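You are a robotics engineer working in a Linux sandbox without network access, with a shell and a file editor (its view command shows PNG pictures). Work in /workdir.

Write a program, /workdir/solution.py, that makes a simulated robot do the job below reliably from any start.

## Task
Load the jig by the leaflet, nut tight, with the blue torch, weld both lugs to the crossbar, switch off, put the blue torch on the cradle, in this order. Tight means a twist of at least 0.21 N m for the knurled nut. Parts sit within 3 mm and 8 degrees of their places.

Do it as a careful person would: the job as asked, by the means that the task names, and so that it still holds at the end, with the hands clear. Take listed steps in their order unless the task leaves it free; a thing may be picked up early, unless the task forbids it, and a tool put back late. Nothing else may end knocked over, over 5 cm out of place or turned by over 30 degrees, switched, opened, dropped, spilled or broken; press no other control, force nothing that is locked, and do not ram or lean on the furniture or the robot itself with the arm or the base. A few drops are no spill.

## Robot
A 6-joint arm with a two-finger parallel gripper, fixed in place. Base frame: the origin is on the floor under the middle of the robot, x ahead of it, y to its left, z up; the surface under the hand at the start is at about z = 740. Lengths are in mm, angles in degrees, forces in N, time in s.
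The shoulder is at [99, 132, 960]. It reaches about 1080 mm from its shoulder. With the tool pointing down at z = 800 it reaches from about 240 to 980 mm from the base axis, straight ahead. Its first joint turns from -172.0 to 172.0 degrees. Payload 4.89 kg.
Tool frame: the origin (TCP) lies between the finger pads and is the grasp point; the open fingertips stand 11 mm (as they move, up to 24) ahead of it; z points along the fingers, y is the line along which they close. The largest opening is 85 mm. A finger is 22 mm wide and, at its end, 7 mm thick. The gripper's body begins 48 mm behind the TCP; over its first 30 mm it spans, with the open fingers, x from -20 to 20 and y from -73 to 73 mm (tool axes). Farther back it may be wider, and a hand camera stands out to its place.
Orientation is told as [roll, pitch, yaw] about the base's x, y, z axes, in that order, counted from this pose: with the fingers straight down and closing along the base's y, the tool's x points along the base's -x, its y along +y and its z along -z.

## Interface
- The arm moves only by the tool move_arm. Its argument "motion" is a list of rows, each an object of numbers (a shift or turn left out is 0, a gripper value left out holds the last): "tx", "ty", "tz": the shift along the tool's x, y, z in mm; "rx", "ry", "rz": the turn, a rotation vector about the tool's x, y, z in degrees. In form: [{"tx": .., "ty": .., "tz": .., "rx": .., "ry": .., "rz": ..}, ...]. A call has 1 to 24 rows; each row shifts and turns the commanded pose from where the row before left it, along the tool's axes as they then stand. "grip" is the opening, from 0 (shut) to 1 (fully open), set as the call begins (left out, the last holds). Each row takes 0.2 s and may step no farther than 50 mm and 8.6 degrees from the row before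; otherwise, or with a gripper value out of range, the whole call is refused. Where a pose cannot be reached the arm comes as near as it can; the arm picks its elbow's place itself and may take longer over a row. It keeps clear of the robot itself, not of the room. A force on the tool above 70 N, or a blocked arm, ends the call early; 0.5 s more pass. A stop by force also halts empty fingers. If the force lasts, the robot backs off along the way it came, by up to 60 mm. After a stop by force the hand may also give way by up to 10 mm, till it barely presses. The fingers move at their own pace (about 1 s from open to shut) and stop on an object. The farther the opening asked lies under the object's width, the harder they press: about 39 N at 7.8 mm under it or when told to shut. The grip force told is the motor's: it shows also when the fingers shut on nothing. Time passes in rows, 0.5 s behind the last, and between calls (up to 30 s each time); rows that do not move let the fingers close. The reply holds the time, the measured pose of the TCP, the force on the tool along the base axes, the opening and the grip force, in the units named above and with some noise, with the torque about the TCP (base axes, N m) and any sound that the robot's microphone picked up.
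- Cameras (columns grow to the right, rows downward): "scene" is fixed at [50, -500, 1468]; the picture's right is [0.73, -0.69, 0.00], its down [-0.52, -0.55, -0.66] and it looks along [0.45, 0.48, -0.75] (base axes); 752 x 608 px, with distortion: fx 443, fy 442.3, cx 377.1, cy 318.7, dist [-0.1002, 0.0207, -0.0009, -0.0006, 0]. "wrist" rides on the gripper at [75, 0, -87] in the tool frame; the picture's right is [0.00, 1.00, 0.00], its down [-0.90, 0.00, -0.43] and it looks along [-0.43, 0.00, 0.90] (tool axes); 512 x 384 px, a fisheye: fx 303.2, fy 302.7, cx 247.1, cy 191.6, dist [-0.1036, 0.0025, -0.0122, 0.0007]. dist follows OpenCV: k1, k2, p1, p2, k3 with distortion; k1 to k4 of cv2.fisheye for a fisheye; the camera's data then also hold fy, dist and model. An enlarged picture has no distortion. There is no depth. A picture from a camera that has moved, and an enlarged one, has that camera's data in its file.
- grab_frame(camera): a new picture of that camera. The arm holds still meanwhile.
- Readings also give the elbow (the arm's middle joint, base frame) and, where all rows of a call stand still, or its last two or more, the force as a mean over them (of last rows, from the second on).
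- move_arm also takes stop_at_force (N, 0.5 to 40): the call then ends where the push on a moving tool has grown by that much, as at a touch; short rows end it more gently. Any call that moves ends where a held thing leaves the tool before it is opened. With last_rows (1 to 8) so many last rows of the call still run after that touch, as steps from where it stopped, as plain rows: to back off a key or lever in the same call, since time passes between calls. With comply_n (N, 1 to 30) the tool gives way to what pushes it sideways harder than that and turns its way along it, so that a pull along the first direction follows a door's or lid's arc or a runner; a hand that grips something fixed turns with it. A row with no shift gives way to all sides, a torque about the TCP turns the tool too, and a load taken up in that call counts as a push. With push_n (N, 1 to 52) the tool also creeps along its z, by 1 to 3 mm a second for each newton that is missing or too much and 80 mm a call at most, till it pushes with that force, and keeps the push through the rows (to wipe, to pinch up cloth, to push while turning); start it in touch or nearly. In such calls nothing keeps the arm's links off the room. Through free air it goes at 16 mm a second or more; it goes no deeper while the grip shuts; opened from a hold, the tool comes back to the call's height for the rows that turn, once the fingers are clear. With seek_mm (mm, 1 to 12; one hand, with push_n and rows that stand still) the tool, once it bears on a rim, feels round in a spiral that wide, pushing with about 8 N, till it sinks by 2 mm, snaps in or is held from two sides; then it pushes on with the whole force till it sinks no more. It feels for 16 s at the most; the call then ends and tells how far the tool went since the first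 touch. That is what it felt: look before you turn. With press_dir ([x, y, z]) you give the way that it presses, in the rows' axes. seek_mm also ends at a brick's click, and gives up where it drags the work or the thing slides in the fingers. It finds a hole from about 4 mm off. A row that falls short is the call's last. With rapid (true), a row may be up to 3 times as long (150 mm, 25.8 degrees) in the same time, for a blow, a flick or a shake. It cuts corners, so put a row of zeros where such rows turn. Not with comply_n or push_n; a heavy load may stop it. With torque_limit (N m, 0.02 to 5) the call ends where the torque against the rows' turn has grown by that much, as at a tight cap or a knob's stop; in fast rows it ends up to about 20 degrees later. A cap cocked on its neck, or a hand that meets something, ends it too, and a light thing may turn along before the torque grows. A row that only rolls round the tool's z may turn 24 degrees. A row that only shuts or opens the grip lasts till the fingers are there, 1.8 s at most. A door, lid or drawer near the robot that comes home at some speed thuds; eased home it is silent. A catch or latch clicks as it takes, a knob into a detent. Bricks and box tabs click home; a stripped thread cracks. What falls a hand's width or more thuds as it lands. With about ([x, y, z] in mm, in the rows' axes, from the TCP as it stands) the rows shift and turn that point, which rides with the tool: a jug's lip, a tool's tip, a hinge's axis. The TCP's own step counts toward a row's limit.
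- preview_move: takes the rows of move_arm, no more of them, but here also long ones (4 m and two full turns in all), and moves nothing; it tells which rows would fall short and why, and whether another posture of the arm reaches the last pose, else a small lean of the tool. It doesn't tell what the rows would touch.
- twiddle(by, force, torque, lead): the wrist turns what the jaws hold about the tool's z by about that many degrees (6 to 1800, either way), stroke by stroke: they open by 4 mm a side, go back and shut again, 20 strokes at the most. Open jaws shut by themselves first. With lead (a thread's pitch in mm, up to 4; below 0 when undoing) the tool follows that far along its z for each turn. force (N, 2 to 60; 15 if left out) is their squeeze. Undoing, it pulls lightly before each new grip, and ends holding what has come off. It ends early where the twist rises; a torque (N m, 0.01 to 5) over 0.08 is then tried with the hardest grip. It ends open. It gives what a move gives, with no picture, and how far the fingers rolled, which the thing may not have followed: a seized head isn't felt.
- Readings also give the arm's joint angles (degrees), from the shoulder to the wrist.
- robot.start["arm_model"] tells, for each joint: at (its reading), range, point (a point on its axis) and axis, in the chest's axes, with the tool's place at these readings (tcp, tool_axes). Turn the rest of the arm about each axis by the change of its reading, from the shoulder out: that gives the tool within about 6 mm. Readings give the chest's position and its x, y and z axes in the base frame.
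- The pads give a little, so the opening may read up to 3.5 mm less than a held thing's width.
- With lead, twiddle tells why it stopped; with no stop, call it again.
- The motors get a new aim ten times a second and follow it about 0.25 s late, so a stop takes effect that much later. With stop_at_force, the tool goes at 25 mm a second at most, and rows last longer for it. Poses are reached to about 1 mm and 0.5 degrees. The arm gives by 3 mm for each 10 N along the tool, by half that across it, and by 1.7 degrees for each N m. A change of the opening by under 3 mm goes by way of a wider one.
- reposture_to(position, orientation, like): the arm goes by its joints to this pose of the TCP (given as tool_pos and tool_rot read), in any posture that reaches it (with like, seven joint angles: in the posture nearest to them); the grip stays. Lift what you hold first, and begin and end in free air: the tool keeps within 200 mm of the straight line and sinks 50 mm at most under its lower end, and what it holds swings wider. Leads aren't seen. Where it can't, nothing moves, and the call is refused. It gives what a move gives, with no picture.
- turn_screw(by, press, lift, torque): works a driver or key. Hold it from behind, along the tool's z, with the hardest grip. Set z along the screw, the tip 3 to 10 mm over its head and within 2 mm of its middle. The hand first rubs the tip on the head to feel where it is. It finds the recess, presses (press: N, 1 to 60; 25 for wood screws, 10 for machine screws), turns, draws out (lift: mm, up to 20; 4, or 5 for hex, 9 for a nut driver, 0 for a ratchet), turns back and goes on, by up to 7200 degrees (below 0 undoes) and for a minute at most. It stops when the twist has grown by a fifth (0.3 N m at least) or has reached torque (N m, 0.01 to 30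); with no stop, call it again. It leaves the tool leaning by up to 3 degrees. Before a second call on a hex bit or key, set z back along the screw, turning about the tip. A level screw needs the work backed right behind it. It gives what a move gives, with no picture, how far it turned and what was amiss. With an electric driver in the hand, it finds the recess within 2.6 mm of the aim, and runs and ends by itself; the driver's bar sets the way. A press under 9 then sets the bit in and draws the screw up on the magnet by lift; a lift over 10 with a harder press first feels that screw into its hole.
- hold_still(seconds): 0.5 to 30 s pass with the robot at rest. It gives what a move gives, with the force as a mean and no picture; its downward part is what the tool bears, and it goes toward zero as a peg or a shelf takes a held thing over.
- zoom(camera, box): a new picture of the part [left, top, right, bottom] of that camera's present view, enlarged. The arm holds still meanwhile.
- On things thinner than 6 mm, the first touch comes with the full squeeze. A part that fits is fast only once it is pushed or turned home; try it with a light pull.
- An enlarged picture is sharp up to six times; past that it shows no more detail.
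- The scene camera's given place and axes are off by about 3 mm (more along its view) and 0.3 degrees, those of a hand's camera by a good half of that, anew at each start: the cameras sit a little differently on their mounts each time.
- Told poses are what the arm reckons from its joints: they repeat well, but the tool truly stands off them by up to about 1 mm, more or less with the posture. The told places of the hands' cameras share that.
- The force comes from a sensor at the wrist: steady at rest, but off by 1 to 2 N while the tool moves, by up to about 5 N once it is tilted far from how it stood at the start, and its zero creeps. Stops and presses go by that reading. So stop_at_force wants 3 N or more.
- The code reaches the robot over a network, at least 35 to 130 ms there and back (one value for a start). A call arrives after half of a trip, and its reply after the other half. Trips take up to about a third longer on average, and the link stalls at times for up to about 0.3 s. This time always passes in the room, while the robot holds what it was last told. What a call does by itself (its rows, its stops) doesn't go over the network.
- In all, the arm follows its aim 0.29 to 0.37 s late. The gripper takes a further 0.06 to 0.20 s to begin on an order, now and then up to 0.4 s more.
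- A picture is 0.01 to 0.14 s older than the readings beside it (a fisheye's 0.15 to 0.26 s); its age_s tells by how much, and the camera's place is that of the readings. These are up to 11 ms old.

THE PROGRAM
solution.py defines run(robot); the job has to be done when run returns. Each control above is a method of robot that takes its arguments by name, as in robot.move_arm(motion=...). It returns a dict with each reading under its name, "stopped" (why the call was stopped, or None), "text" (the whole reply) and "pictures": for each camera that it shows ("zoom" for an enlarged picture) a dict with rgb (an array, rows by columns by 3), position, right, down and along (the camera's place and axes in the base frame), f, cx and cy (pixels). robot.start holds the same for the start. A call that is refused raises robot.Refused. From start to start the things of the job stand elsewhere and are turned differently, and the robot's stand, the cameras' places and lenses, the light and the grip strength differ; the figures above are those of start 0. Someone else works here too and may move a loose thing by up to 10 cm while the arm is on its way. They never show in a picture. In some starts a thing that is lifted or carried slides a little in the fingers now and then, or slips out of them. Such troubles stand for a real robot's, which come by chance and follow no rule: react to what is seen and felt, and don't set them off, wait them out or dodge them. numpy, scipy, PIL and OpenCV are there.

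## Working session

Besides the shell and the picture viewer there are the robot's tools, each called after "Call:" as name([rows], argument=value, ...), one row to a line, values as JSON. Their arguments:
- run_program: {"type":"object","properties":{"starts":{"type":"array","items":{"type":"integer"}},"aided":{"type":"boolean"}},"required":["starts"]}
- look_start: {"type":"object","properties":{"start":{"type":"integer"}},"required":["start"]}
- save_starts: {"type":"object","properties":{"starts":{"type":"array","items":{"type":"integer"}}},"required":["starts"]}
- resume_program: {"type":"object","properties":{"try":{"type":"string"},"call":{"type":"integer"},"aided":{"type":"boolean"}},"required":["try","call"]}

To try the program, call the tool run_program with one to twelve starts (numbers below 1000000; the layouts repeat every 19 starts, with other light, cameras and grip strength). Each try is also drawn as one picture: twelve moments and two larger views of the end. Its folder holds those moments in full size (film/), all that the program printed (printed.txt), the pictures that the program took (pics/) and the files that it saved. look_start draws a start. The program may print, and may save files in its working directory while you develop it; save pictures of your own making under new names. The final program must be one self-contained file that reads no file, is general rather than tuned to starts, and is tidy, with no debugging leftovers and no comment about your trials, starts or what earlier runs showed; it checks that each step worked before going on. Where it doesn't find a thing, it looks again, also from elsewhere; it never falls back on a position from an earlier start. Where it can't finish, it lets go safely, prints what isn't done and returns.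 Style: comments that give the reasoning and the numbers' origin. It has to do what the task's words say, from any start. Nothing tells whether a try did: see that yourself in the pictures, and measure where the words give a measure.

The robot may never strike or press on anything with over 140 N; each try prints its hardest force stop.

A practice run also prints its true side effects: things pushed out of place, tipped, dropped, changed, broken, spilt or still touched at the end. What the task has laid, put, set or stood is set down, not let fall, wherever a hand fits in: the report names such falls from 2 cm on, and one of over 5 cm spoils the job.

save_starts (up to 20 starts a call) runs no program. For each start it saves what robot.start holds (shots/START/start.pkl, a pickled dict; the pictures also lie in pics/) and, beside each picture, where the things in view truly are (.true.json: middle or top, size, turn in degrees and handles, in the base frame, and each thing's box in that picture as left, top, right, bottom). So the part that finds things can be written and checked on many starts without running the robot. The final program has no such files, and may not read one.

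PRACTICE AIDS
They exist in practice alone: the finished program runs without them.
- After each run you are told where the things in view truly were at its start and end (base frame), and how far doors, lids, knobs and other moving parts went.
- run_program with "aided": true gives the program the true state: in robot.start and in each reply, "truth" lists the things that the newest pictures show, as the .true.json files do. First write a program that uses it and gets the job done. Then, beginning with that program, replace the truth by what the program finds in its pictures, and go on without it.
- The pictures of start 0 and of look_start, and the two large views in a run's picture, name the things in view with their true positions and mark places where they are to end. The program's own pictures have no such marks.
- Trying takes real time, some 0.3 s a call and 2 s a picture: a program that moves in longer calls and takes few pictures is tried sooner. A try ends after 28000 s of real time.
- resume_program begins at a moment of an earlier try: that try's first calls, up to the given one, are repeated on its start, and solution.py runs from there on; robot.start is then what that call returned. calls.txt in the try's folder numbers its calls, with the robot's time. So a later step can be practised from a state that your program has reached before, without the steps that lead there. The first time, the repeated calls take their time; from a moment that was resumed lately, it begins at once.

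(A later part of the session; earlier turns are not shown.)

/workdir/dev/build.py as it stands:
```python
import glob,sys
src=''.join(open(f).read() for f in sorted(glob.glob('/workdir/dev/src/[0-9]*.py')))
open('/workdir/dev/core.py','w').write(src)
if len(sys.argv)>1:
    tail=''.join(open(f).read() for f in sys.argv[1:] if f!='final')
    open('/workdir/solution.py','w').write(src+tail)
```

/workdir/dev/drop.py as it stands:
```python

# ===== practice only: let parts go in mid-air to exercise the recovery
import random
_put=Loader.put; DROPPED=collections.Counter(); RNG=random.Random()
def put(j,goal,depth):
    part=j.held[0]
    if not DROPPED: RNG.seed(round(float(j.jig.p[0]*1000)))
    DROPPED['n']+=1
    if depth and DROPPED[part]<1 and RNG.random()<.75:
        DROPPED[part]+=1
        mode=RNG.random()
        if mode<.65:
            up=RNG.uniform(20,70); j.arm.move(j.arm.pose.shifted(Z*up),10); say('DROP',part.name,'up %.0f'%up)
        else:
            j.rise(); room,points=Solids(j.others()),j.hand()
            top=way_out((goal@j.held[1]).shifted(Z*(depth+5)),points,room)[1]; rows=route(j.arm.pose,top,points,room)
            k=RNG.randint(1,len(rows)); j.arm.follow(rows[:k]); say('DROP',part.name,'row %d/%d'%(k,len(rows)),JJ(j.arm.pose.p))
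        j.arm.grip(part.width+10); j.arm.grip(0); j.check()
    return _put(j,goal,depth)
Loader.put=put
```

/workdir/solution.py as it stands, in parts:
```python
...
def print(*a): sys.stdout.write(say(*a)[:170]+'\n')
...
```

Call:
resume_program(try="026_start118", call=303)

```text
start 118: the program ran to its end; ended at 880 s after 67 calls; force stops 0; side effects: blue torch is still touched; picture: runs/027_start118/film.png
truly, at the start (base frame, mm): crossbar middle [677.0, -301.0, 760.0], turned -130.0 degrees; locating pin middle [815.0, -332.0, 777.0], turned -43.0 degrees; pivot bush middle [865.0, -217.0, 777.0], turned 137.0 degrees; copper spacer middle [236.0, -503.0, 750.0], turned -91.0 degrees; lug plate middle [267.0, -588.0, 763.0], turned -134.0 degrees; locating pin middle [517.0, -364.0, 793.0], turned -148.0 degrees; pivot bush middle [822.0, -141.0, 777.0], turned 171.0 degrees; copper spacer middle [469.0, -549.0, 750.0], turned -144.0 degrees; lug plate middle [212.0, -646.0, 763.0], turned -134.0 degrees; clamp strap middle [787.0, -251.0, 764.0], turned -135.0 degrees; knurled nut middle [960.0, -157.0, 748.0], turned 164.0 degrees; blue torch middle [479.0, -738.0, 807.0], turned -135.0 degrees; cradle top [460.0, -756.0, 819.0], turned -135.0 degrees
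truly, at the end (base frame, mm): crossbar middle [545.0, -374.0, 782.0], turned -135.0 degrees; locating pin middle [605.0, -434.0, 779.0], turned -29.0 degrees; pivot bush middle [484.0, -314.0, 787.0], turned 122.0 degrees; copper spacer middle [546.0, -437.0, 766.0], turned -46.0 degrees; lug plate middle [482.0, -373.0, 780.0], turned -135.0 degrees; locating pin middle [484.0, -314.0, 779.0], turned -164.0 degrees; pivot bush middle [605.0, -434.0, 787.0], turned 125.0 degrees; lug plate middle [545.0, -437.0, 780.0], turned -136.0 degrees; clamp strap middle [571.0, -348.0, 807.0], turned -135.0 degrees; knurled nut middle [571.0, -348.0, 820.0], turned 146.0 degrees; blue torch middle [423.0, -441.0, 910.0], turned -135.0 degrees; cradle top [460.0, -756.0, 819.0], turned -135.0 degrees; red torch button middle [438.0, -427.0, 958.0], slid to -0.0 (shut 0.0, open 4.0); blue lug board middle [283.0, -571.0, 752.0], turned -134.0 degrees; blue torch lead middle [331.0, -755.0, 794.0]
truly, parts that move: red torch button slides from 0 (shut) to 4 (open) mm: -0 at the start, -0 to 4 on the way, -0 at the end
[20 t785] dropped from 30 []
[34 t813] dropped from 55 []
[34 t813] the torch slipped out of the fingers
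[46 t836] dropped from 88 []
[46 t836] the torch slipped out of the fingers
```

```bash
cd /workdir; grep -v "^  #" runs/027_start118/log.txt | cut -c1-150 | head -40
```

```text
[4 t753] torch [211.1 -330.7  77.8] [0.4 -0.2 0.1]
[8 t764] == <lambda> 
[12 t768] torch [211.0 -330.6  77.7] [0.3 -0.1 0.1]
[20 t785] dropped from 30 []
[20 t785] == <lambda> 
[25 t794] torch [209.9 -327.6  80.0] [0.3 -0.7 0.5]
[34 t813] dropped from 55 []
[34 t813] the torch slipped out of the fingers
[34 t813] == <lambda> 
[38 t819] torch [211.1 -325.0  79.8] [-0.1 -0.5 0.3]
[46 t836] dropped from 88 []
[46 t836] the torch slipped out of the fingers
[46 t836] == try_weld 
[50 t842] torch [210.2 -319.8  79.9] [0.7 -0.6 0.3]
[61 t863] hand torch [1.1 0.2 0.6] [0.4 -0.1 -0.0] 0.88
[67 t880] bead [0.41 0.41 0.39 0.45 0.3  0.34 0.29 0.35]
[67 t880] cpu 6
```

```bash
cd /workdir; python3 dev/build.py dev/tail.py dev/drop.py
```

```text
(no output)
```

Call:
run_program(starts=[38,55,43,61,66,67,69,73], aided=true)

```text
start 38: the program ran to its end; ended at 1271 s after 600 calls; force stops 0; side effects: none; picture: runs/028_start38/film.png
truly, at the start (base frame, mm): crossbar middle [681.0, 319.0, 760.0], turned -96.0 degrees; locating pin middle [692.0, 512.0, 789.0], turned 51.0 degrees; pivot bush middle [769.0, 440.0, 750.0], turned -87.0 degrees; copper spacer middle [703.0, -261.0, 750.0], turned 4.0 degrees; lug plate middle [573.0, -177.0, 763.0], turned -73.0 degrees; locating pin middle [549.0, 151.0, 793.0], turned -27.0 degrees; pivot bush middle [481.0, 366.0, 765.0], turned -177.0 degrees; copper spacer middle [771.0, 154.0, 750.0], turned 118.0 degrees; lug plate middle [596.0, -254.0, 763.0], turned -73.0 degrees; clamp strap middle [694.0, 428.0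, 764.0], turned -90.0 degrees; knurled nut middle [714.0, 568.0, 754.0], turned -81.0 degrees; blue torch middle [810.0, -134.0, 807.0], turned -90.0 degrees; cradle top [810.0, -160.0, 819.0], turned -90.0 degrees; blue pin board middle [614.0, 464.0, 754.0], turned -90.0 degrees
truly, at the end (base frame, mm): crossbar middle [600.0, 171.0, 782.0], turned -90.0 degrees; locating pin middle [685.0, 170.0, 779.0], turned 19.0 degrees; pivot bush middle [685.0, 170.0, 787.0], turned -14.0 degrees; copper spacer middle [645.0, 127.0, 766.0], turned -53.0 degrees; lug plate middle [555.0, 126.0, 780.0], turned -90.0 degrees; locating pin middle [515.0, 170.0, 779.0], turned -64.0 degrees; pivot bush middle [515.0, 171.0, 787.0], turned 129.0 degrees; lug plate middle [645.0, 126.0, 780.0], turned -90.0 degrees; clamp strap middle [600.0, 209.0, 807.0], turned 90.0 degrees; knurled nut middle [600.0, 208.0, 820.0], turned 171.0 degrees; blue torch middle [809.0, -134.0, 807.0], turned -90.0 degrees; cradle top [810.0, -160.0, 819.0], turned -90.0 degrees; red torch button middle [809.0, -114.0, 856.0], slid to -0.0 (shut 0.0, open 4.0); blue lug board middle [566.0, -155.0, 752.0], turned -73.0 degrees
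truly, parts that move: red torch button slides from 0 (shut) to 4 (open) mm: -0 at the start, -0 to 4 on the way, -0 at the end
[43 t94] Once more: the pin slipped out of the fingers
[129 t251] Once more: the bush slipped out of the fingers
[213 t406] Once more: the crossbar slipped out of the fingers
[274 t536] Once more: the spacer slipped out of the fingers
[332 t639] Once more: the spacer slipped out of the fingers
[418 t781] Once more: the lug slipped out of the fingers
[600 t1271] The job is done.

start 55: the program ran to its end; ended at 1249 s after 574 calls; force stops 0; side effects: none; picture: runs/028_start55/film.png
truly, at the start (base frame, mm): crossbar middle [525.0, -350.0, 760.0], turned -137.0 degrees; locating pin middle [361.0, -463.0, 793.0], turned 98.0 degrees; pivot bush middle [616.0, -371.0, 765.0], turned 50.0 degrees; copper spacer middle [448.0, -832.0, 750.0], turned 62.0 degrees; lug plate middle [187.0, -710.0, 763.0], turned -142.0 degrees; locating pin middle [613.0, -506.0, 777.0], turned 157.0 degrees; pivot bush middle [795.0, -223.0, 765.0], turned -33.0 degrees; copper spacer middle [74.0, -783.0, 750.0], turned -137.0 degrees; lug plate middle [124.0, -759.0, 763.0], turned -142.0 degrees; clamp strap middle [689.0, -343.0, 764.0], turned -135.0 degrees; knurled nut middle [829.0, -276.0, 748.0], turned -69.0 degrees; blue torch middle [372.0, -844.0, 807.0], turned -135.0 degrees; cradle top [354.0, -863.0, 819.0], turned -135.0 degrees; blue pin board middle [658.0, -262.0, 754.0], turned -135.0 degrees
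truly, at the end (base frame, mm): crossbar middle [438.0, -480.0, 782.0], turned -136.0 degrees; locating pin middle [378.0, -420.0, 779.0], turned 68.0 degrees; pivot bush middle [378.0, -420.0, 787.0], turned 95.0 degrees; lug plate middle [376.0, -480.0, 780.0], turned -136.0 degrees; locating pin middle [499.0, -541.0, 779.0], turned 156.0 degrees; pivot bush middle [498.0, -541.0, 787.0], turned 90.0 degrees; lug plate middle [439.0, -544.0, 780.0], turned -135.0 degrees; clamp strap middle [465.0, -454.0, 807.0], turned -135.0 degrees; knurled nut middle [465.0, -454.0, 820.0], turned -15.0 degrees; blue torch middle [371.0, -845.0, 807.0], turned -135.0 degrees; cradle top [354.0, -863.0, 819.0], turned -135.0 degrees; red torch button middle [385.0, -831.0, 856.0], slid to -0.0 (shut 0.0, open 4.0); blue lug board middle [205.0, -696.0, 752.0], turned -142.0 degrees
truly, parts that move: red torch button slides from 0 (shut) to 4 (open) mm: -0 at the start, -0 to 4 on the way, -0 at the end
[114 t218] Once more: the bush slipped out of the fingers
[178 t364] Once more: the crossbar slipped out of the fingers
[238 t472] Once more: the spacer slipped out of the fingers
[346 t667] Once more: the lug slipped out of the fingers
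[482 t1065] Once more: the torch slid in the fingers
[505 t1111] Once more: the torch slid in the fingers
[574 t1249] The job is done.

start 43: the program ran to its end; ended at 1498 s after 591 calls; force stops 0; side effects: none; picture: runs/028_start43/film.png
truly, at the start (base frame, mm): crossbar middle [748.0, 207.0, 760.0], turned -90.0 degrees; locating pin middle [781.0, 100.0, 793.0], turned -34.0 degrees; pivot bush middle [589.0, 183.0, 765.0], turned 15.0 degrees; copper spacer middle [711.0, -344.0, 750.0], turned -123.0 degrees; lug plate middle [605.0, -228.0, 763.0], turned -96.0 degrees; locating pin middle [686.0, 601.0, 751.0], turned 160.0 degrees; pivot bush middle [712.0, 309.0, 765.0], turned -99.0 degrees; copper spacer middle [719.0, -251.0, 750.0], turned 136.0 degrees; lug plate middle [597.0, -307.0, 763.0], turned -96.0 degrees; clamp strap middle [797.0, 369.0, 764.0], turned -98.0 degrees; knurled nut middle [890.0, 327.0, 748.0], turned -105.0 degrees; blue torch middle [910.0, -234.0, 807.0], turned -90.0 degrees; cradle top [910.0, -260.0, 819.0], turned -90.0 degrees; blue pin board middle [722.0, 414.0, 754.0], turned -98.0 degrees
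truly, at the end (base frame, mm): crossbar middle [701.0, 71.0, 782.0], turned -90.0 degrees; locating pin middle [615.0, 70.0, 779.0], turned -165.0 degrees; pivot bush middle [615.0, 71.0, 787.0], turned -31.0 degrees; copper spacer middle [745.0, 27.0, 766.0], turned -94.0 degrees; lug plate middle [655.0, 26.0, 780.0], turned -90.0 degrees; locating pin middle [785.0, 70.0, 779.0], turned 119.0 degrees; pivot bush middle [785.0, 70.0, 787.0], turned -130.0 degrees; copper spacer middle [655.0, 27.0, 766.0], turned 42.0 degrees; lug plate middle [745.0, 26.0, 780.0], turned -90.0 degrees; clamp strap middle [700.0, 107.0, 807.0], turned -90.0 degrees; knurled nut middle [700.0, 108.0, 820.0], turned -33.0 degrees; blue torch middle [911.0, -234.0, 807.0], turned -90.0 degrees; cradle top [910.0, -260.0, 819.0], turned -90.0 degrees; red torch button middle [911.0, -215.0, 856.0], slid to -0.0 (shut 0.0, open 4.0); blue lug board middle [608.0, -205.0, 752.0], turned -96.0 degrees
truly, parts that move: red torch button slides from 0 (shut) to 4 (open) mm: -0 at the start, -0 to 4 on the way, -0 at the end
[42 t91] Once more: the pin slipped out of the fingers
[189 t617] Once more: the bush slipped out of the fingers
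[299 t814] Once more: the spacer slipped out of the fingers
[386 t967] Once more: the lug slipped out of the fingers
[591 t1498] The job is done.

start 61: the program ran to its end; ended at 1416 s after 629 calls; force stops 0; side effects: none; picture: runs/028_start61/film.png
truly, at the start (base frame, mm): crossbar middle [677.0, -301.0, 760.0], turned -130.0 degrees; locating pin middle [815.0, -332.0, 777.0], turned -43.0 degrees; pivot bush middle [865.0, -217.0, 777.0], turned 137.0 degrees; copper spacer middle [236.0, -503.0, 750.0], turned -91.0 degrees; lug plate middle [267.0, -588.0, 763.0], turned -134.0 degrees; locating pin middle [517.0, -364.0, 793.0], turned -148.0 degrees; pivot bush middle [822.0, -141.0, 777.0], turned 171.0 degrees; copper spacer middle [469.0, -549.0, 750.0], turned -144.0 degrees; lug plate middle [212.0, -646.0, 763.0], turned -134.0 degrees; clamp strap middle [787.0, -251.0, 764.0], turned -135.0 degrees; knurled nut middle [960.0, -157.0, 748.0], turned 164.0 degrees; blue torch middle [479.0, -738.0, 807.0], turned -135.0 degrees; cradle top [460.0, -756.0, 819.0], turned -135.0 degrees; blue pin board middle [756.0, -169.0, 754.0], turned -135.0 degrees
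truly, at the end (base frame, mm): crossbar middle [545.0, -374.0, 782.0], turned -135.0 degrees; locating pin middle [605.0, -434.0, 779.0], turned -88.0 degrees; pivot bush middle [485.0, -314.0, 787.0], turned 54.0 degrees; lug plate middle [482.0, -374.0, 780.0], turned -135.0 degrees; locating pin middle [484.0, -314.0, 779.0], turned 179.0 degrees; pivot bush middle [605.0, -434.0, 787.0], turned 126.0 degrees; lug plate middle [545.0, -437.0, 780.0], turned -135.0 degrees; clamp strap middle [571.0, -349.0, 807.0], turned 45.0 degrees; knurled nut middle [571.0, -348.0, 820.0], turned 33.0 degrees; blue torch middle [479.0, -738.0, 807.0], turned -135.0 degrees; cradle top [460.0, -756.0, 819.0], turned -135.0 degrees; red torch button middle [493.0, -724.0, 856.0], slid to -0.0 (shut 0.0, open 4.0); blue lug board middle [283.0, -571.0, 752.0], turned -134.0 degrees
truly, parts that move: red torch button slides from 0 (shut) to 4 (open) mm: -0 at the start, -0 to 4 on the way, -0 at the end
[43 t94] Once more: the pin slipped out of the fingers
[129 t252] Once more: the bush slipped out of the fingers
[211 t390] Once more: the crossbar slipped out of the fingers
[295 t536] Once more: the spacer slipped out of the fingers
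[407 t746] Once more: the strap slipped out of the fingers
[470 t885] Once more: the nut slipped out of the fingers
[629 t1416] The job is done.

start 66: the program ran to its end; ended at 1242 s after 614 calls; force stops 0; side effects: none; picture: runs/028_start66/film.png
truly, at the start (base frame, mm): crossbar middle [657.0, -332.0, 760.0], turned -140.0 degrees; locating pin middle [479.0, -409.0, 793.0], turned -78.0 degrees; pivot bush middle [799.0, -462.0, 765.0], turned -159.0 degrees; copper spacer middle [169.0, -731.0, 750.0], turned -80.0 degrees; lug plate middle [298.0, -760.0, 763.0], turned -154.0 degrees; locating pin middle [948.0, -236.0, 777.0], turned -145.0 degrees; pivot bush middle [851.0, -307.0, 750.0], turned -139.0 degrees; copper spacer middle [523.0, -655.0, 750.0], turned 90.0 degrees; lug plate middle [226.0, -795.0, 763.0], turned -154.0 degrees; clamp strap middle [774.0, -284.0, 764.0], turned -136.0 degrees; knurled nut middle [844.0, -410.0, 748.0], turned 61.0 degrees; blue torch middle [479.0, -808.0, 807.0], turned -135.0 degrees; cradle top [460.0, -827.0, 819.0], turned -135.0 degrees; blue pin board middle [744.0, -202.0, 754.0], turned -136.0 degrees
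truly, at the end (base frame, mm): crossbar middle [546.0, -446.0, 782.0], turned -135.0 degrees; locating pin middle [485.0, -385.0, 779.0], turned -131.0 degrees; pivot bush middle [485.0, -385.0, 787.0], turned 172.0 degrees; lug plate middle [546.0, -508.0, 780.0], turned -135.0 degrees; locating pin middle [605.0, -506.0, 779.0], turned -175.0 degrees; pivot bush middle [605.0, -506.0, 787.0], turned -178.0 degrees; lug plate middle [482.0, -445.0, 780.0], turned -135.0 degrees; clamp strap middle [571.0, -419.0, 807.0], turned -135.0 degrees; knurled nut middle [572.0, -418.0, 828.0], turned 139.0 degrees; blue torch middle [479.0, -808.0, 807.0], turned -135.0 degrees; cradle top [460.0, -827.0, 819.0], turned -135.0 degrees; blue lug board middle [319.0, -750.0, 752.0], turned -154.0 degrees
truly, parts that move: red torch button slides from 0 (shut) to 4 (open) mm: -0 at the start, -0 to -0 on the way, -0 at the end
[43 t94] Once more: the pin slipped out of the fingers
[142 t270] Once more: the bush has been moved
[206 t407] Once more: the crossbar slipped out of the fingers
[290 t559] Once more: the spacer slipped out of the fingers
[354 t676] Once more: the lug slipped out of the fingers
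[493 t962] Once more: the nut slipped out of the fingers
[613 t1225] Can't load a nut: no nut was found.
[614 t1242] Not done: load a nut, tighten the nut, weld the first lug, weld the second lug, switch off, put the torch on the cradle.

start 67: the program ran to its end; ended at 999 s after 445 calls; force stops 0; side effects: none; picture: runs/028_start67/film.png
truly, at the start (base frame, mm): crossbar middle [587.0, -120.0, 760.0], turned -135.0 degrees; locating pin middle [808.0, -164.0, 777.0], turned -154.0 degrees; pivot bush middle [496.0, -106.0, 765.0], turned 88.0 degrees; copper spacer middle [506.0, -465.0, 750.0], turned 137.0 degrees; lug plate middle [271.0, -521.0, 763.0], turned -119.0 degrees; locating pin middle [700.0, 65.0, 789.0], turned -130.0 degrees; pivot bush middle [769.0, -209.0, 765.0], turned -74.0 degrees; copper spacer middle [583.0, -376.0, 750.0], turned -157.0 degrees; lug plate middle [232.0, -591.0, 763.0], turned -119.0 degrees; clamp strap middle [734.0, -103.0, 764.0], turned -131.0 degrees; knurled nut middle [889.0, -9.0, 748.0], turned 178.0 degrees; blue torch middle [408.0, -596.0, 807.0], turned -135.0 degrees; cradle top [389.0, -615.0, 819.0], turned -135.0 degrees; red torch button middle [422.0, -582.0, 856.0], slid to -0.0 (shut 0.0, open 4.0); blue lug board middle [282.0, -500.0, 752.0], turned -119.0 degrees; blue torch lead middle [264.0, -795.0, 764.0]
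truly, at the end (base frame, mm): crossbar middle [587.0, -120.0, 760.0], turned -135.0 degrees; locating pin middle [179.0, -444.0, 751.0], turned 37.0 degrees; pivot bush middle [496.0, -106.0, 765.0], turned 88.0 degrees; copper spacer middle [506.0, -465.0, 750.0], turned 137.0 degrees; lug plate middle [271.0, -521.0, 763.0], turned -119.0 degrees; locating pin middle [413.0, -173.0, 779.0], turned 95.0 degrees; pivot bush middle [353.0, -323.0, 765.0], turned -104.0 degrees; copper spacer middle [583.0, -376.0, 750.0], turned -157.0 degrees; lug plate middle [232.0, -591.0, 763.0], turned -119.0 degrees; clamp strap middle [734.0, -103.0, 764.0], turned -131.0 degrees; knurled nut middle [889.0, -9.0, 748.0], turned 178.0 degrees; blue torch middle [408.0, -596.0, 807.0], turned -135.0 degrees; cradle top [389.0, -615.0, 819.0], turned -135.0 degrees; red torch button middle [422.0, -582.0, 856.0], slid to -0.0 (shut 0.0, open 4.0); blue lug board middle [282.0, -500.0, 752.0], turned -119.0 degrees
truly, parts that move: red torch button slides from 0 (shut) to 4 (open) mm: -0 at the start, -0 to -0 on the way, -0 at the end
[42 t96] Once more: the pin slipped out of the fingers
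[147 t409] Once more: the fingers didn't close on the pin
[180 t475] Once more: the fingers didn't close on the pin
[213 t540] Once more: the fingers didn't close on the pin
[246 t604] Once more: the fingers didn't close on the pin
[279 t669] Once more: the fingers didn't close on the pin
[312 t735] Once more: the fingers didn't close on the pin
[345 t803] Once more: the fingers didn't close on the pin
[378 t866] Once more: the fingers didn't close on the pin
[411 t932] Once more: the fingers didn't close on the pin
[444 t997] Once more: the fingers didn't close on the pin
[444 t997] Can't load a pin: it went wrong too often.
[445 t999] Not done: load a pin, load a bush, load a bush, load a crossbar, load a spacer, load a spacer, load a lug, load a lug, load a strap, load a nut, tighten the nu

start 69: the program ran to its end; ended at 1474 s after 650 calls; force stops 0; side effects: none; picture: runs/028_start69/film.png
truly, at the start (base frame, mm): crossbar middle [562.0, 269.0, 760.0], turned -95.0 degrees; locating pin middle [490.0, 470.0, 789.0], turned 30.0 degrees; pivot bush middle [736.0, 290.0, 765.0], turned -14.0 degrees; copper spacer middle [765.0, -70.0, 750.0], turned 164.0 degrees; lug plate middle [625.0, -247.0, 763.0], turned -72.0 degrees; locating pin middle [625.0, 555.0, 777.0], turned 164.0 degrees; pivot bush middle [765.0, 444.0, 765.0], turned 54.0 degrees; copper spacer middle [871.0, -185.0, 750.0], turned -5.0 degrees; lug plate middle [650.0, -323.0, 763.0], turned -72.0 degrees; clamp strap middle [682.0, 412.0, 764.0], turned -86.0 degrees; knurled nut middle [780.0, 366.0, 748.0], turned 48.0 degrees; blue torch middle [810.0, -184.0, 807.0], turned -90.0 degrees; cradle top [810.0, -210.0, 819.0], turned -90.0 degrees
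truly, at the end (base frame, mm): crossbar middle [599.0, 121.0, 782.0], turned -90.0 degrees; locating pin middle [515.0, 120.0, 779.0], turned -39.0 degrees; pivot bush middle [515.0, 121.0, 787.0], turned -57.0 degrees; copper spacer middle [555.0, 77.0, 766.0], turned -5.0 degrees; lug plate middle [555.0, 76.0, 780.0], turned -90.0 degrees; locating pin middle [685.0, 120.0, 779.0], turned 133.0 degrees; pivot bush middle [685.0, 120.0, 787.0], turned 23.0 degrees; copper spacer middle [645.0, 76.0, 766.0], turned -107.0 degrees; lug plate middle [645.0, 76.0, 780.0], turned -90.0 degrees; clamp strap middle [601.0, 159.0, 807.0], turned 90.0 degrees; knurled nut middle [600.0, 158.0, 820.0], turned -49.0 degrees; blue torch middle [811.0, -183.0, 807.0], turned -90.0 degrees; cradle top [810.0, -210.0, 819.0], turned -90.0 degrees; red torch button middle [811.0, -163.0, 856.0], slid to -0.0 (shut 0.0, open 4.0); blue lug board middle [618.0, -225.0, 752.0], turned -72.0 degrees
truly, parts that move: red torch button slides from 0 (shut) to 4 (open) mm: -0 at the start, -0 to 4 on the way, -0 at the end
[42 t96] Once more: the pin slipped out of the fingers
[125 t245] Once more: the bush slipped out of the fingers
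[236 t476] Once more: the spacer slipped out of the fingers
[396 t776] Once more: the nut slipped out of the fingers
[508 t1032] Once more: the nut won't go to its place
[592 t1361] Once more: the torch slid in the fingers
[650 t1474] The job is done.

start 73: the program ran to its end; ended at 1332 s after 740 calls; force stops 0; side effects: none; picture: runs/028_start73/film.png
truly, at the start (base frame, mm): crossbar middle [523.0, -244.0, 760.0], turned -136.0 degrees; locating pin middle [777.0, -175.0, 777.0], turned 64.0 degrees; pivot bush middle [530.0, -351.0, 765.0], turned 173.0 degrees; copper spacer middle [132.0, -374.0, 750.0], turned 159.0 degrees; lug plate middle [184.0, -615.0, 763.0], turned -130.0 degrees; locating pin middle [383.0, -298.0, 793.0], turned 155.0 degrees; pivot bush middle [561.0, -66.0, 777.0], turned 112.0 degrees; copper spacer middle [204.0, -359.0, 750.0], turned 144.0 degrees; lug plate middle [132.0, -676.0, 763.0], turned -130.0 degrees; clamp strap middle [604.0, -182.0, 764.0], turned -143.0 degrees; knurled nut middle [651.0, -80.0, 760.0], turned 45.0 degrees; blue torch middle [302.0, -703.0, 807.0], turned -135.0 degrees; cradle top [283.0, -721.0, 819.0], turned -135.0 degrees; red torch button middle [315.0, -689.0, 856.0], slid to -0.0 (shut 0.0, open 4.0); blue lug board middle [199.0, -597.0, 752.0], turned -130.0 degrees
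truly, at the end (base frame, mm): crossbar middle [523.0, -244.0, 760.0], turned -136.0 degrees; locating pin middle [198.0, -426.0, 751.0], turned 119.0 degrees; pivot bush middle [530.0, -351.0, 765.0], turned 173.0 degrees; copper spacer middle [132.0, -374.0, 750.0], turned 159.0 degrees; lug plate middle [184.0, -615.0, 763.0], turned -130.0 degrees; locating pin middle [307.0, -279.0, 779.0], turned 124.0 degrees; pivot bush middle [561.0, -66.0, 777.0], turned 112.0 degrees; copper spacer middle [204.0, -359.0, 750.0], turned 144.0 degrees; lug plate middle [132.0, -676.0, 763.0], turned -130.0 degrees; clamp strap middle [604.0, -182.0, 764.0], turned -143.0 degrees; knurled nut middle [651.0, -80.0, 760.0], turned 45.0 degrees; blue torch middle [302.0, -703.0, 807.0], turned -135.0 degrees; cradle top [283.0, -721.0, 819.0], turned -135.0 degrees; blue lug board middle [199.0, -597.0, 752.0], turned -130.0 degrees; red torch button middle [315.0, -689.0, 856.0], slid to -0.0 (shut 0.0, open 4.0)
truly, parts that move: red torch button slides from 0 (shut) to 4 (open) mm: -0 at the start, -0 to -0 on the way, -0 at the end
[67 t144] Once more: the pin slipped out of the fingers
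[126 t347] Once more: the fingers didn't close on the pin
[159 t422] Once more: the fingers didn't close on the pin
[234 t506] Once more: the fingers didn't close on the pin
[304 t641] Once more: the fingers didn't close on the pin
[379 t739] Once more: the fingers didn't close on the pin
[449 t874] Once more: the fingers didn't close on the pin
[524 t970] Once more: the fingers didn't close on the pin
[594 t1106] Once more: the fingers didn't close on the pin
[669 t1200] Once more: the fingers didn't close on the pin
[738 t1330] Once more: the fingers didn't close on the pin
[738 t1330] Can't load a pin: it went wrong too often.
[740 t1332] Not done: load a pin, load a bush, load a bush, load a crossbar, load a spacer, load a spacer, load a lug, load a lug, load a strap, load a nut, tighten the n
```

```bash
cd /workdir; cp dev/solution_025.py solution.py; grep -v "^  #" runs/028_start67/log.txt | sed -n 3,32p | cut -c1-170; grep -E "^  #(13[6-9]|14[0-8]) " runs/028_start67/log.txt | grep -v zoom| cut -c1-200;  grep -v "^  #" runs/028_start73/log.txt | sed -n 8,26p | cut -c1-170; grep -E "^  #(11[8-9]|12[0-7]) " runs/028_start73/log.txt | grep -v zoom| cut -c1-200
```

```text
[8 t17] == try_step pin
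[28 t43] survey 7 spa[178 -24 -7] bus[192 226  8] spa[187 -141  -7] bus[-75 106  8] str[92 276  6] pin[187 285 21] cro[-0 160  4] lug[59 -347  6] nut[135 452 -8] lug[81 -
[32 t78] exam pin [187.3 285.1 21.4] tilt 0 0.88
[32 t78] plan pin c0.0 lean 0>0 op28 [0.0 0.0 29.5] to [-85.0 -0.0 23.0]
[40 t93] DROP pin up 41
[42 t96] Once more: the pin slipped out of the fingers
[62 t122] novel [218 248] [226 208] [220 288] [184 270] [254 266]
[66 t133] exam pin [221.8 236.5 -4.1] tilt 99 0.75
[66 t133] survey 7 spa[178 -24 -7] bus[192 226  8] spa[187 -141  -7] bus[-74 105  8] str[92 276  7] lug[81 -424  6] cro[-0 160  4] lug[59 -347  7] pin[-50 371 34] nut[135
[70 t157] exam pin [-49.9 370.9 33.3] tilt 0 0.90
[70 t157] plan pin c0.0 lean 0>0 op28 [0.0 0.0 29.5] to [-85.0 -0.0 23.0]
[80 t177] hand pin [-0.0 0.2 0.4] [-0.0 0.2 -0.0] 0.92
[90 t194] seat pin [0.1 -0.3 -0.3] [0.1 0.1 0.0] 0.81
[90 t194] == try_step pin
[94 t201] exam pin [221.9 236.5 -4.1] tilt 99 0.77
[98 t229] exam bush [192.4 225.9  8.0] tilt 0 0.87
[98 t229] plan bush c0.1 lean 0>0 op35 [0.0 0.0 22.4] to [-20.0 -150.0  8.0]
[116 t271] exam pin [221.9 236.5 -4.1] tilt 99 0.75
[120 t305] exam pin [221.6 236.5 -4.1] tilt 99 0.76
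[120 t305] plan pin c1.2 lean 14>2 op28 [22.3 0.0 2.1] to [-60.0 -360.0  -4.0]
[138 t379] exam pin [-59.9 -357.4  -4.1] tilt 99 0.72
[138 t379] plan pin c3.4 lean 39>60 op28 [16.9 0.0 6.7] to [85.0 0.0 23.0]
[147 t409] Once more: the fingers didn't close on the pin
[167 t433] novel [-50 -358] [-20 -148] [-90 -360] [-92 -6]
[167 t433] survey 8 spa[178 -24 -7] spa[187 -141  -7] bus[-74 105  8] str[92 276  8] bus[-22 -149  9] lug[59 -347  7] cro[-0 160  4] lug[81 -424  7] nut[135 452 -7] pin[-
[171 t446] exam pin [-59.6 -357.6  -4.1] tilt 100 0.73
[171 t446] plan pin c3.5 lean 39>60 op28 [16.9 0.0 6.7] to [85.0 0.0 23.0]
[180 t475] Once more: the fingers didn't close on the pin
[200 t499] novel [-52 -360] [-20 -148] [-92 -358] [-12 -356] [-92 -6]
[200 t499] survey 8 spa[178 -24 -7] spa[187 -141  -7] bus[-74 105  8] str[92 276  8] bus[-22 -149  9] lug[59 -347  7] lug[81 -424  7] cro[0 160  4] nut[135 452 -8] pin[-6
  #137 t379 move 6 {'grip': 1.0} J[-26.4 -419.0 140.2] rot[-0.1 -5.0 -30.2] F[-0.3 1.0 0.2] T[-0.15, -0.05, 0.0] op85.2 g0  
  #139 t402 move 10 {'grip': 0.33} J[-54.3 -378.6 125.3] rot[-1.8 -27.6 -38.6] F[-2.4 0.7 -0.4] T[-0.09, -0.34, 0.1] op28.1 g0  
  #140 t402 move 11 {'stop_at_force': 6} J[-54.3 -378.5 125.1] rot[-1.7 -27.6 -38.6] F[-2.3 0.4 -0.4] T[-0.06, -0.34, 0.11] op28.1 g0  
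  #142 t404 move 3  J[-55.0 -377.8 123.9] rot[-1.7 -27.6 -38.6] F[-2.0 0.4 -0.2] T[-0.06, -0.29, 0.08] op28.1 g0  
  #143 t404 move 24 {'stop_at_force': 6} J[-54.9 -377.7 123.9] rot[-1.7 -27.6 -38.6] F[-2.5 0.2 0.3] T[-0.01, -0.32, 0.12] op28.1 g0  
  #144 t405 move 7 {'stop_at_force': 6} J[-54.9 -377.7 123.9] rot[-1.7 -27.6 -38.6] F[-2.5 0.4 0.2] T[-0.04, -0.32, 0.11] op28.1 g0  
  #145 t407 move 1 {'grip': 0.0} J[-55.1 -377.7 123.9] rot[-2.1 -28.0 -38.5] F[-1.9 0.6 0.0] T[-0.08, -0.26, 0.06] op0.0 g33  
  #146 t408 move 1 {'grip': 0.33} J[-55.1 -377.7 123.9] rot[-2.1 -28.0 -38.5] F[-1.9 0.5 -0.1] T[-0.07, -0.25, 0.06] op28.1 g0  
  #147 t409 move 8 {'stop_at_force': 15} J[-55.1 -377.7 123.9] rot[-2.1 -28.0 -38.5] F[-1.9 0.8 -0.2] T[-0.1, -0.26, 0.07] op28.1 g0  
  #148 t411 move 8 {'grip': 1.0} J[16.5 -460.7 313.7] rot[0.3 10.2 -44.7] F[0.1 0.8 -0.2] T[-0.12, 0.02, 0.03] op84.8 g0  
[52 t116] seat pin [-0.1 0.1 0.2] [-0.2 0.1 0.0] 0.74
[52 t116] == try_step pin
[56 t123] exam pin [172.8 406.1 21.7] tilt 0 0.83
[56 t123] plan pin c0.0 lean 0>0 op28 [0.0 0.0 29.5] to [85.0 0.0 23.0]
[65 t141] DROP pin row 2/11 [156.9 332.6 157.4]
[67 t144] Once more: the pin slipped out of the fingers
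[87 t172] novel [144 252] [138 212] [146 292] [106 238] [180 270] [176 226]
[91 t183] exam pin [142.8 238.3 -3.8] tilt 100 0.77
[91 t183] survey 8 spa[-102 -130  -6] spa[-142 -191  -6] str[56 279  7] bus[-57 329 21] lug[64 -325  7] lug[71 -404  7] cro[42 177  3] bus[123 107  9] nut[16 384  5] pin[
[95 t209] exam pin [142.7 238.3 -3.8] tilt 100 0.77
[99 t243] exam pin [142.4 238.6 -3.9] tilt 100 0.76
[99 t243] plan pin c0.3 lean 2>2 op28 [19.3 0.0 2.5] to [-60.0 -180.0  -4.0]
[117 t316] exam pin [-58.0 -181.0  -3.9] tilt 99 0.69
[117 t316] plan pin c3.5 lean 39>60 op28 [16.9 0.0 6.7] to [85.0 0.0 23.0]
[126 t347] Once more: the fingers didn't close on the pin
[146 t373] novel [-52 -174] [-80 -204] [-94 -4] [-18 -152]
[146 t373] survey 8 spa[-102 -130  -7] spa[-142 -191  -7] str[56 278  7] bus[-57 329 21] lug[65 -325  7] lug[71 -405  7] cro[42 177  4] bus[123 107  9] nut[16 384  5] pin
[150 t386] exam pin [-58.0 -180.9  -3.8] tilt 99 0.72
[150 t386] plan pin c3.5 lean 39>60 op28 [16.9 0.0 6.7] to [85.0 0.0 23.0]
  #118 t339 move 7 {'grip': 0.33} J[-72.4 -171.4 122.6] rot[-0.4 -30.7 -1.1] F[0.4 -0.4 0.6] T[0.06, 0.03, 0.03] op28.3 g0  
  #119 t340 move 10 {'stop_at_force': 6} J[-72.4 -171.2 122.8] rot[-0.5 -30.6 -1.2] F[0.0 0.0 0.7] T[0.02, -0.01, 0.02] op28.3 g0  
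  #121 t341 move 2  J[-72.1 -171.9 119.0] rot[-0.5 -31.1 -1.2] F[0.2 -0.4 0.7] T[0.07, 0.0, 0.06] op28.3 g0  
  #122 t342 move 24 {'stop_at_force': 6} J[-72.1 -171.9 119.0] rot[-0.5 -31.1 -1.2] F[-0.3 -0.2 1.2] T[0.06, -0.02, 0.04] op28.3 g0  
  #123 t343 move 6 {'stop_at_force': 6} J[-72.1 -171.9 119.0] rot[-0.5 -31.1 -1.2] F[-0.2 -0.6 1.2] T[0.09, -0.02, 0.07] op28.3 g0  
  #124 t344 move 1 {'grip': 0.0} J[-72.1 -171.9 119.0] rot[-0.5 -31.1 -1.2] F[-0.1 -0.4 0.7] T[0.06, -0.04, 0.06] op0.0 g28  
  #125 t346 move 1 {'grip': 0.33} J[-72.1 -171.9 119.0] rot[-0.5 -31.1 -1.2] F[-0.2 -0.5 0.6] T[0.07, -0.05, 0.06] op28.0 g0  
  #126 t347 move 8 {'stop_at_force': 15} J[-72.1 -171.9 119.0] rot[-0.5 -31.1 -1.2] F[-0.2 -0.2 0.6] T[0.04, -0.05, 0.04] op28.0 g0  
  #127 t350 move 13 {'grip': 1.0} J[16.8 -460.9 314.0] rot[0.2 10.0 -44.8] F[0.4 0.8 -0.1] T[-0.07, 0.08, -0.01] op84.7 g0  
```

```bash
cd /workdir; ls; ls dev dev/src; wc -l dev/src/*.py; diff <(python3 - <<'E'
print(open('/workdir/solution.py').read())
E
) <(cat dev/solution_025.py; echo) | head
```

```text
dev
pics
runs
shots
solution.py
start0
dev:
build.py
cal.pkl
cal.py
collect.py
core.py
data.py
dbg.py
drop.py
drops.py
ed.py
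ev_close.py
ev_close.sh
ev_novel.py
ev_plan.py
ev_show.py
ev_survey.py
jigs.pkl
lay.py
lib0.py
lib1.py
m3.py
meas.py
meas2.py
mont.py
resume.py
solution_025.py
src
src_v017
src_v019
src_v021
src_v024
stats.py
tail.py
viz.py
x_drag.py

dev/src:
1_geometry.py
2_shapes.py
3_vision.py
4_search.py
5_arm.py
6_plan.py
7_job.py
  219 dev/src/1_geometry.py
  237 dev/src/2_shapes.py
  182 dev/src/3_vision.py
  325 dev/src/4_search.py
  111 dev/src/5_arm.py
  242 dev/src/6_plan.py
  622 dev/src/7_job.py
 1938 total
```

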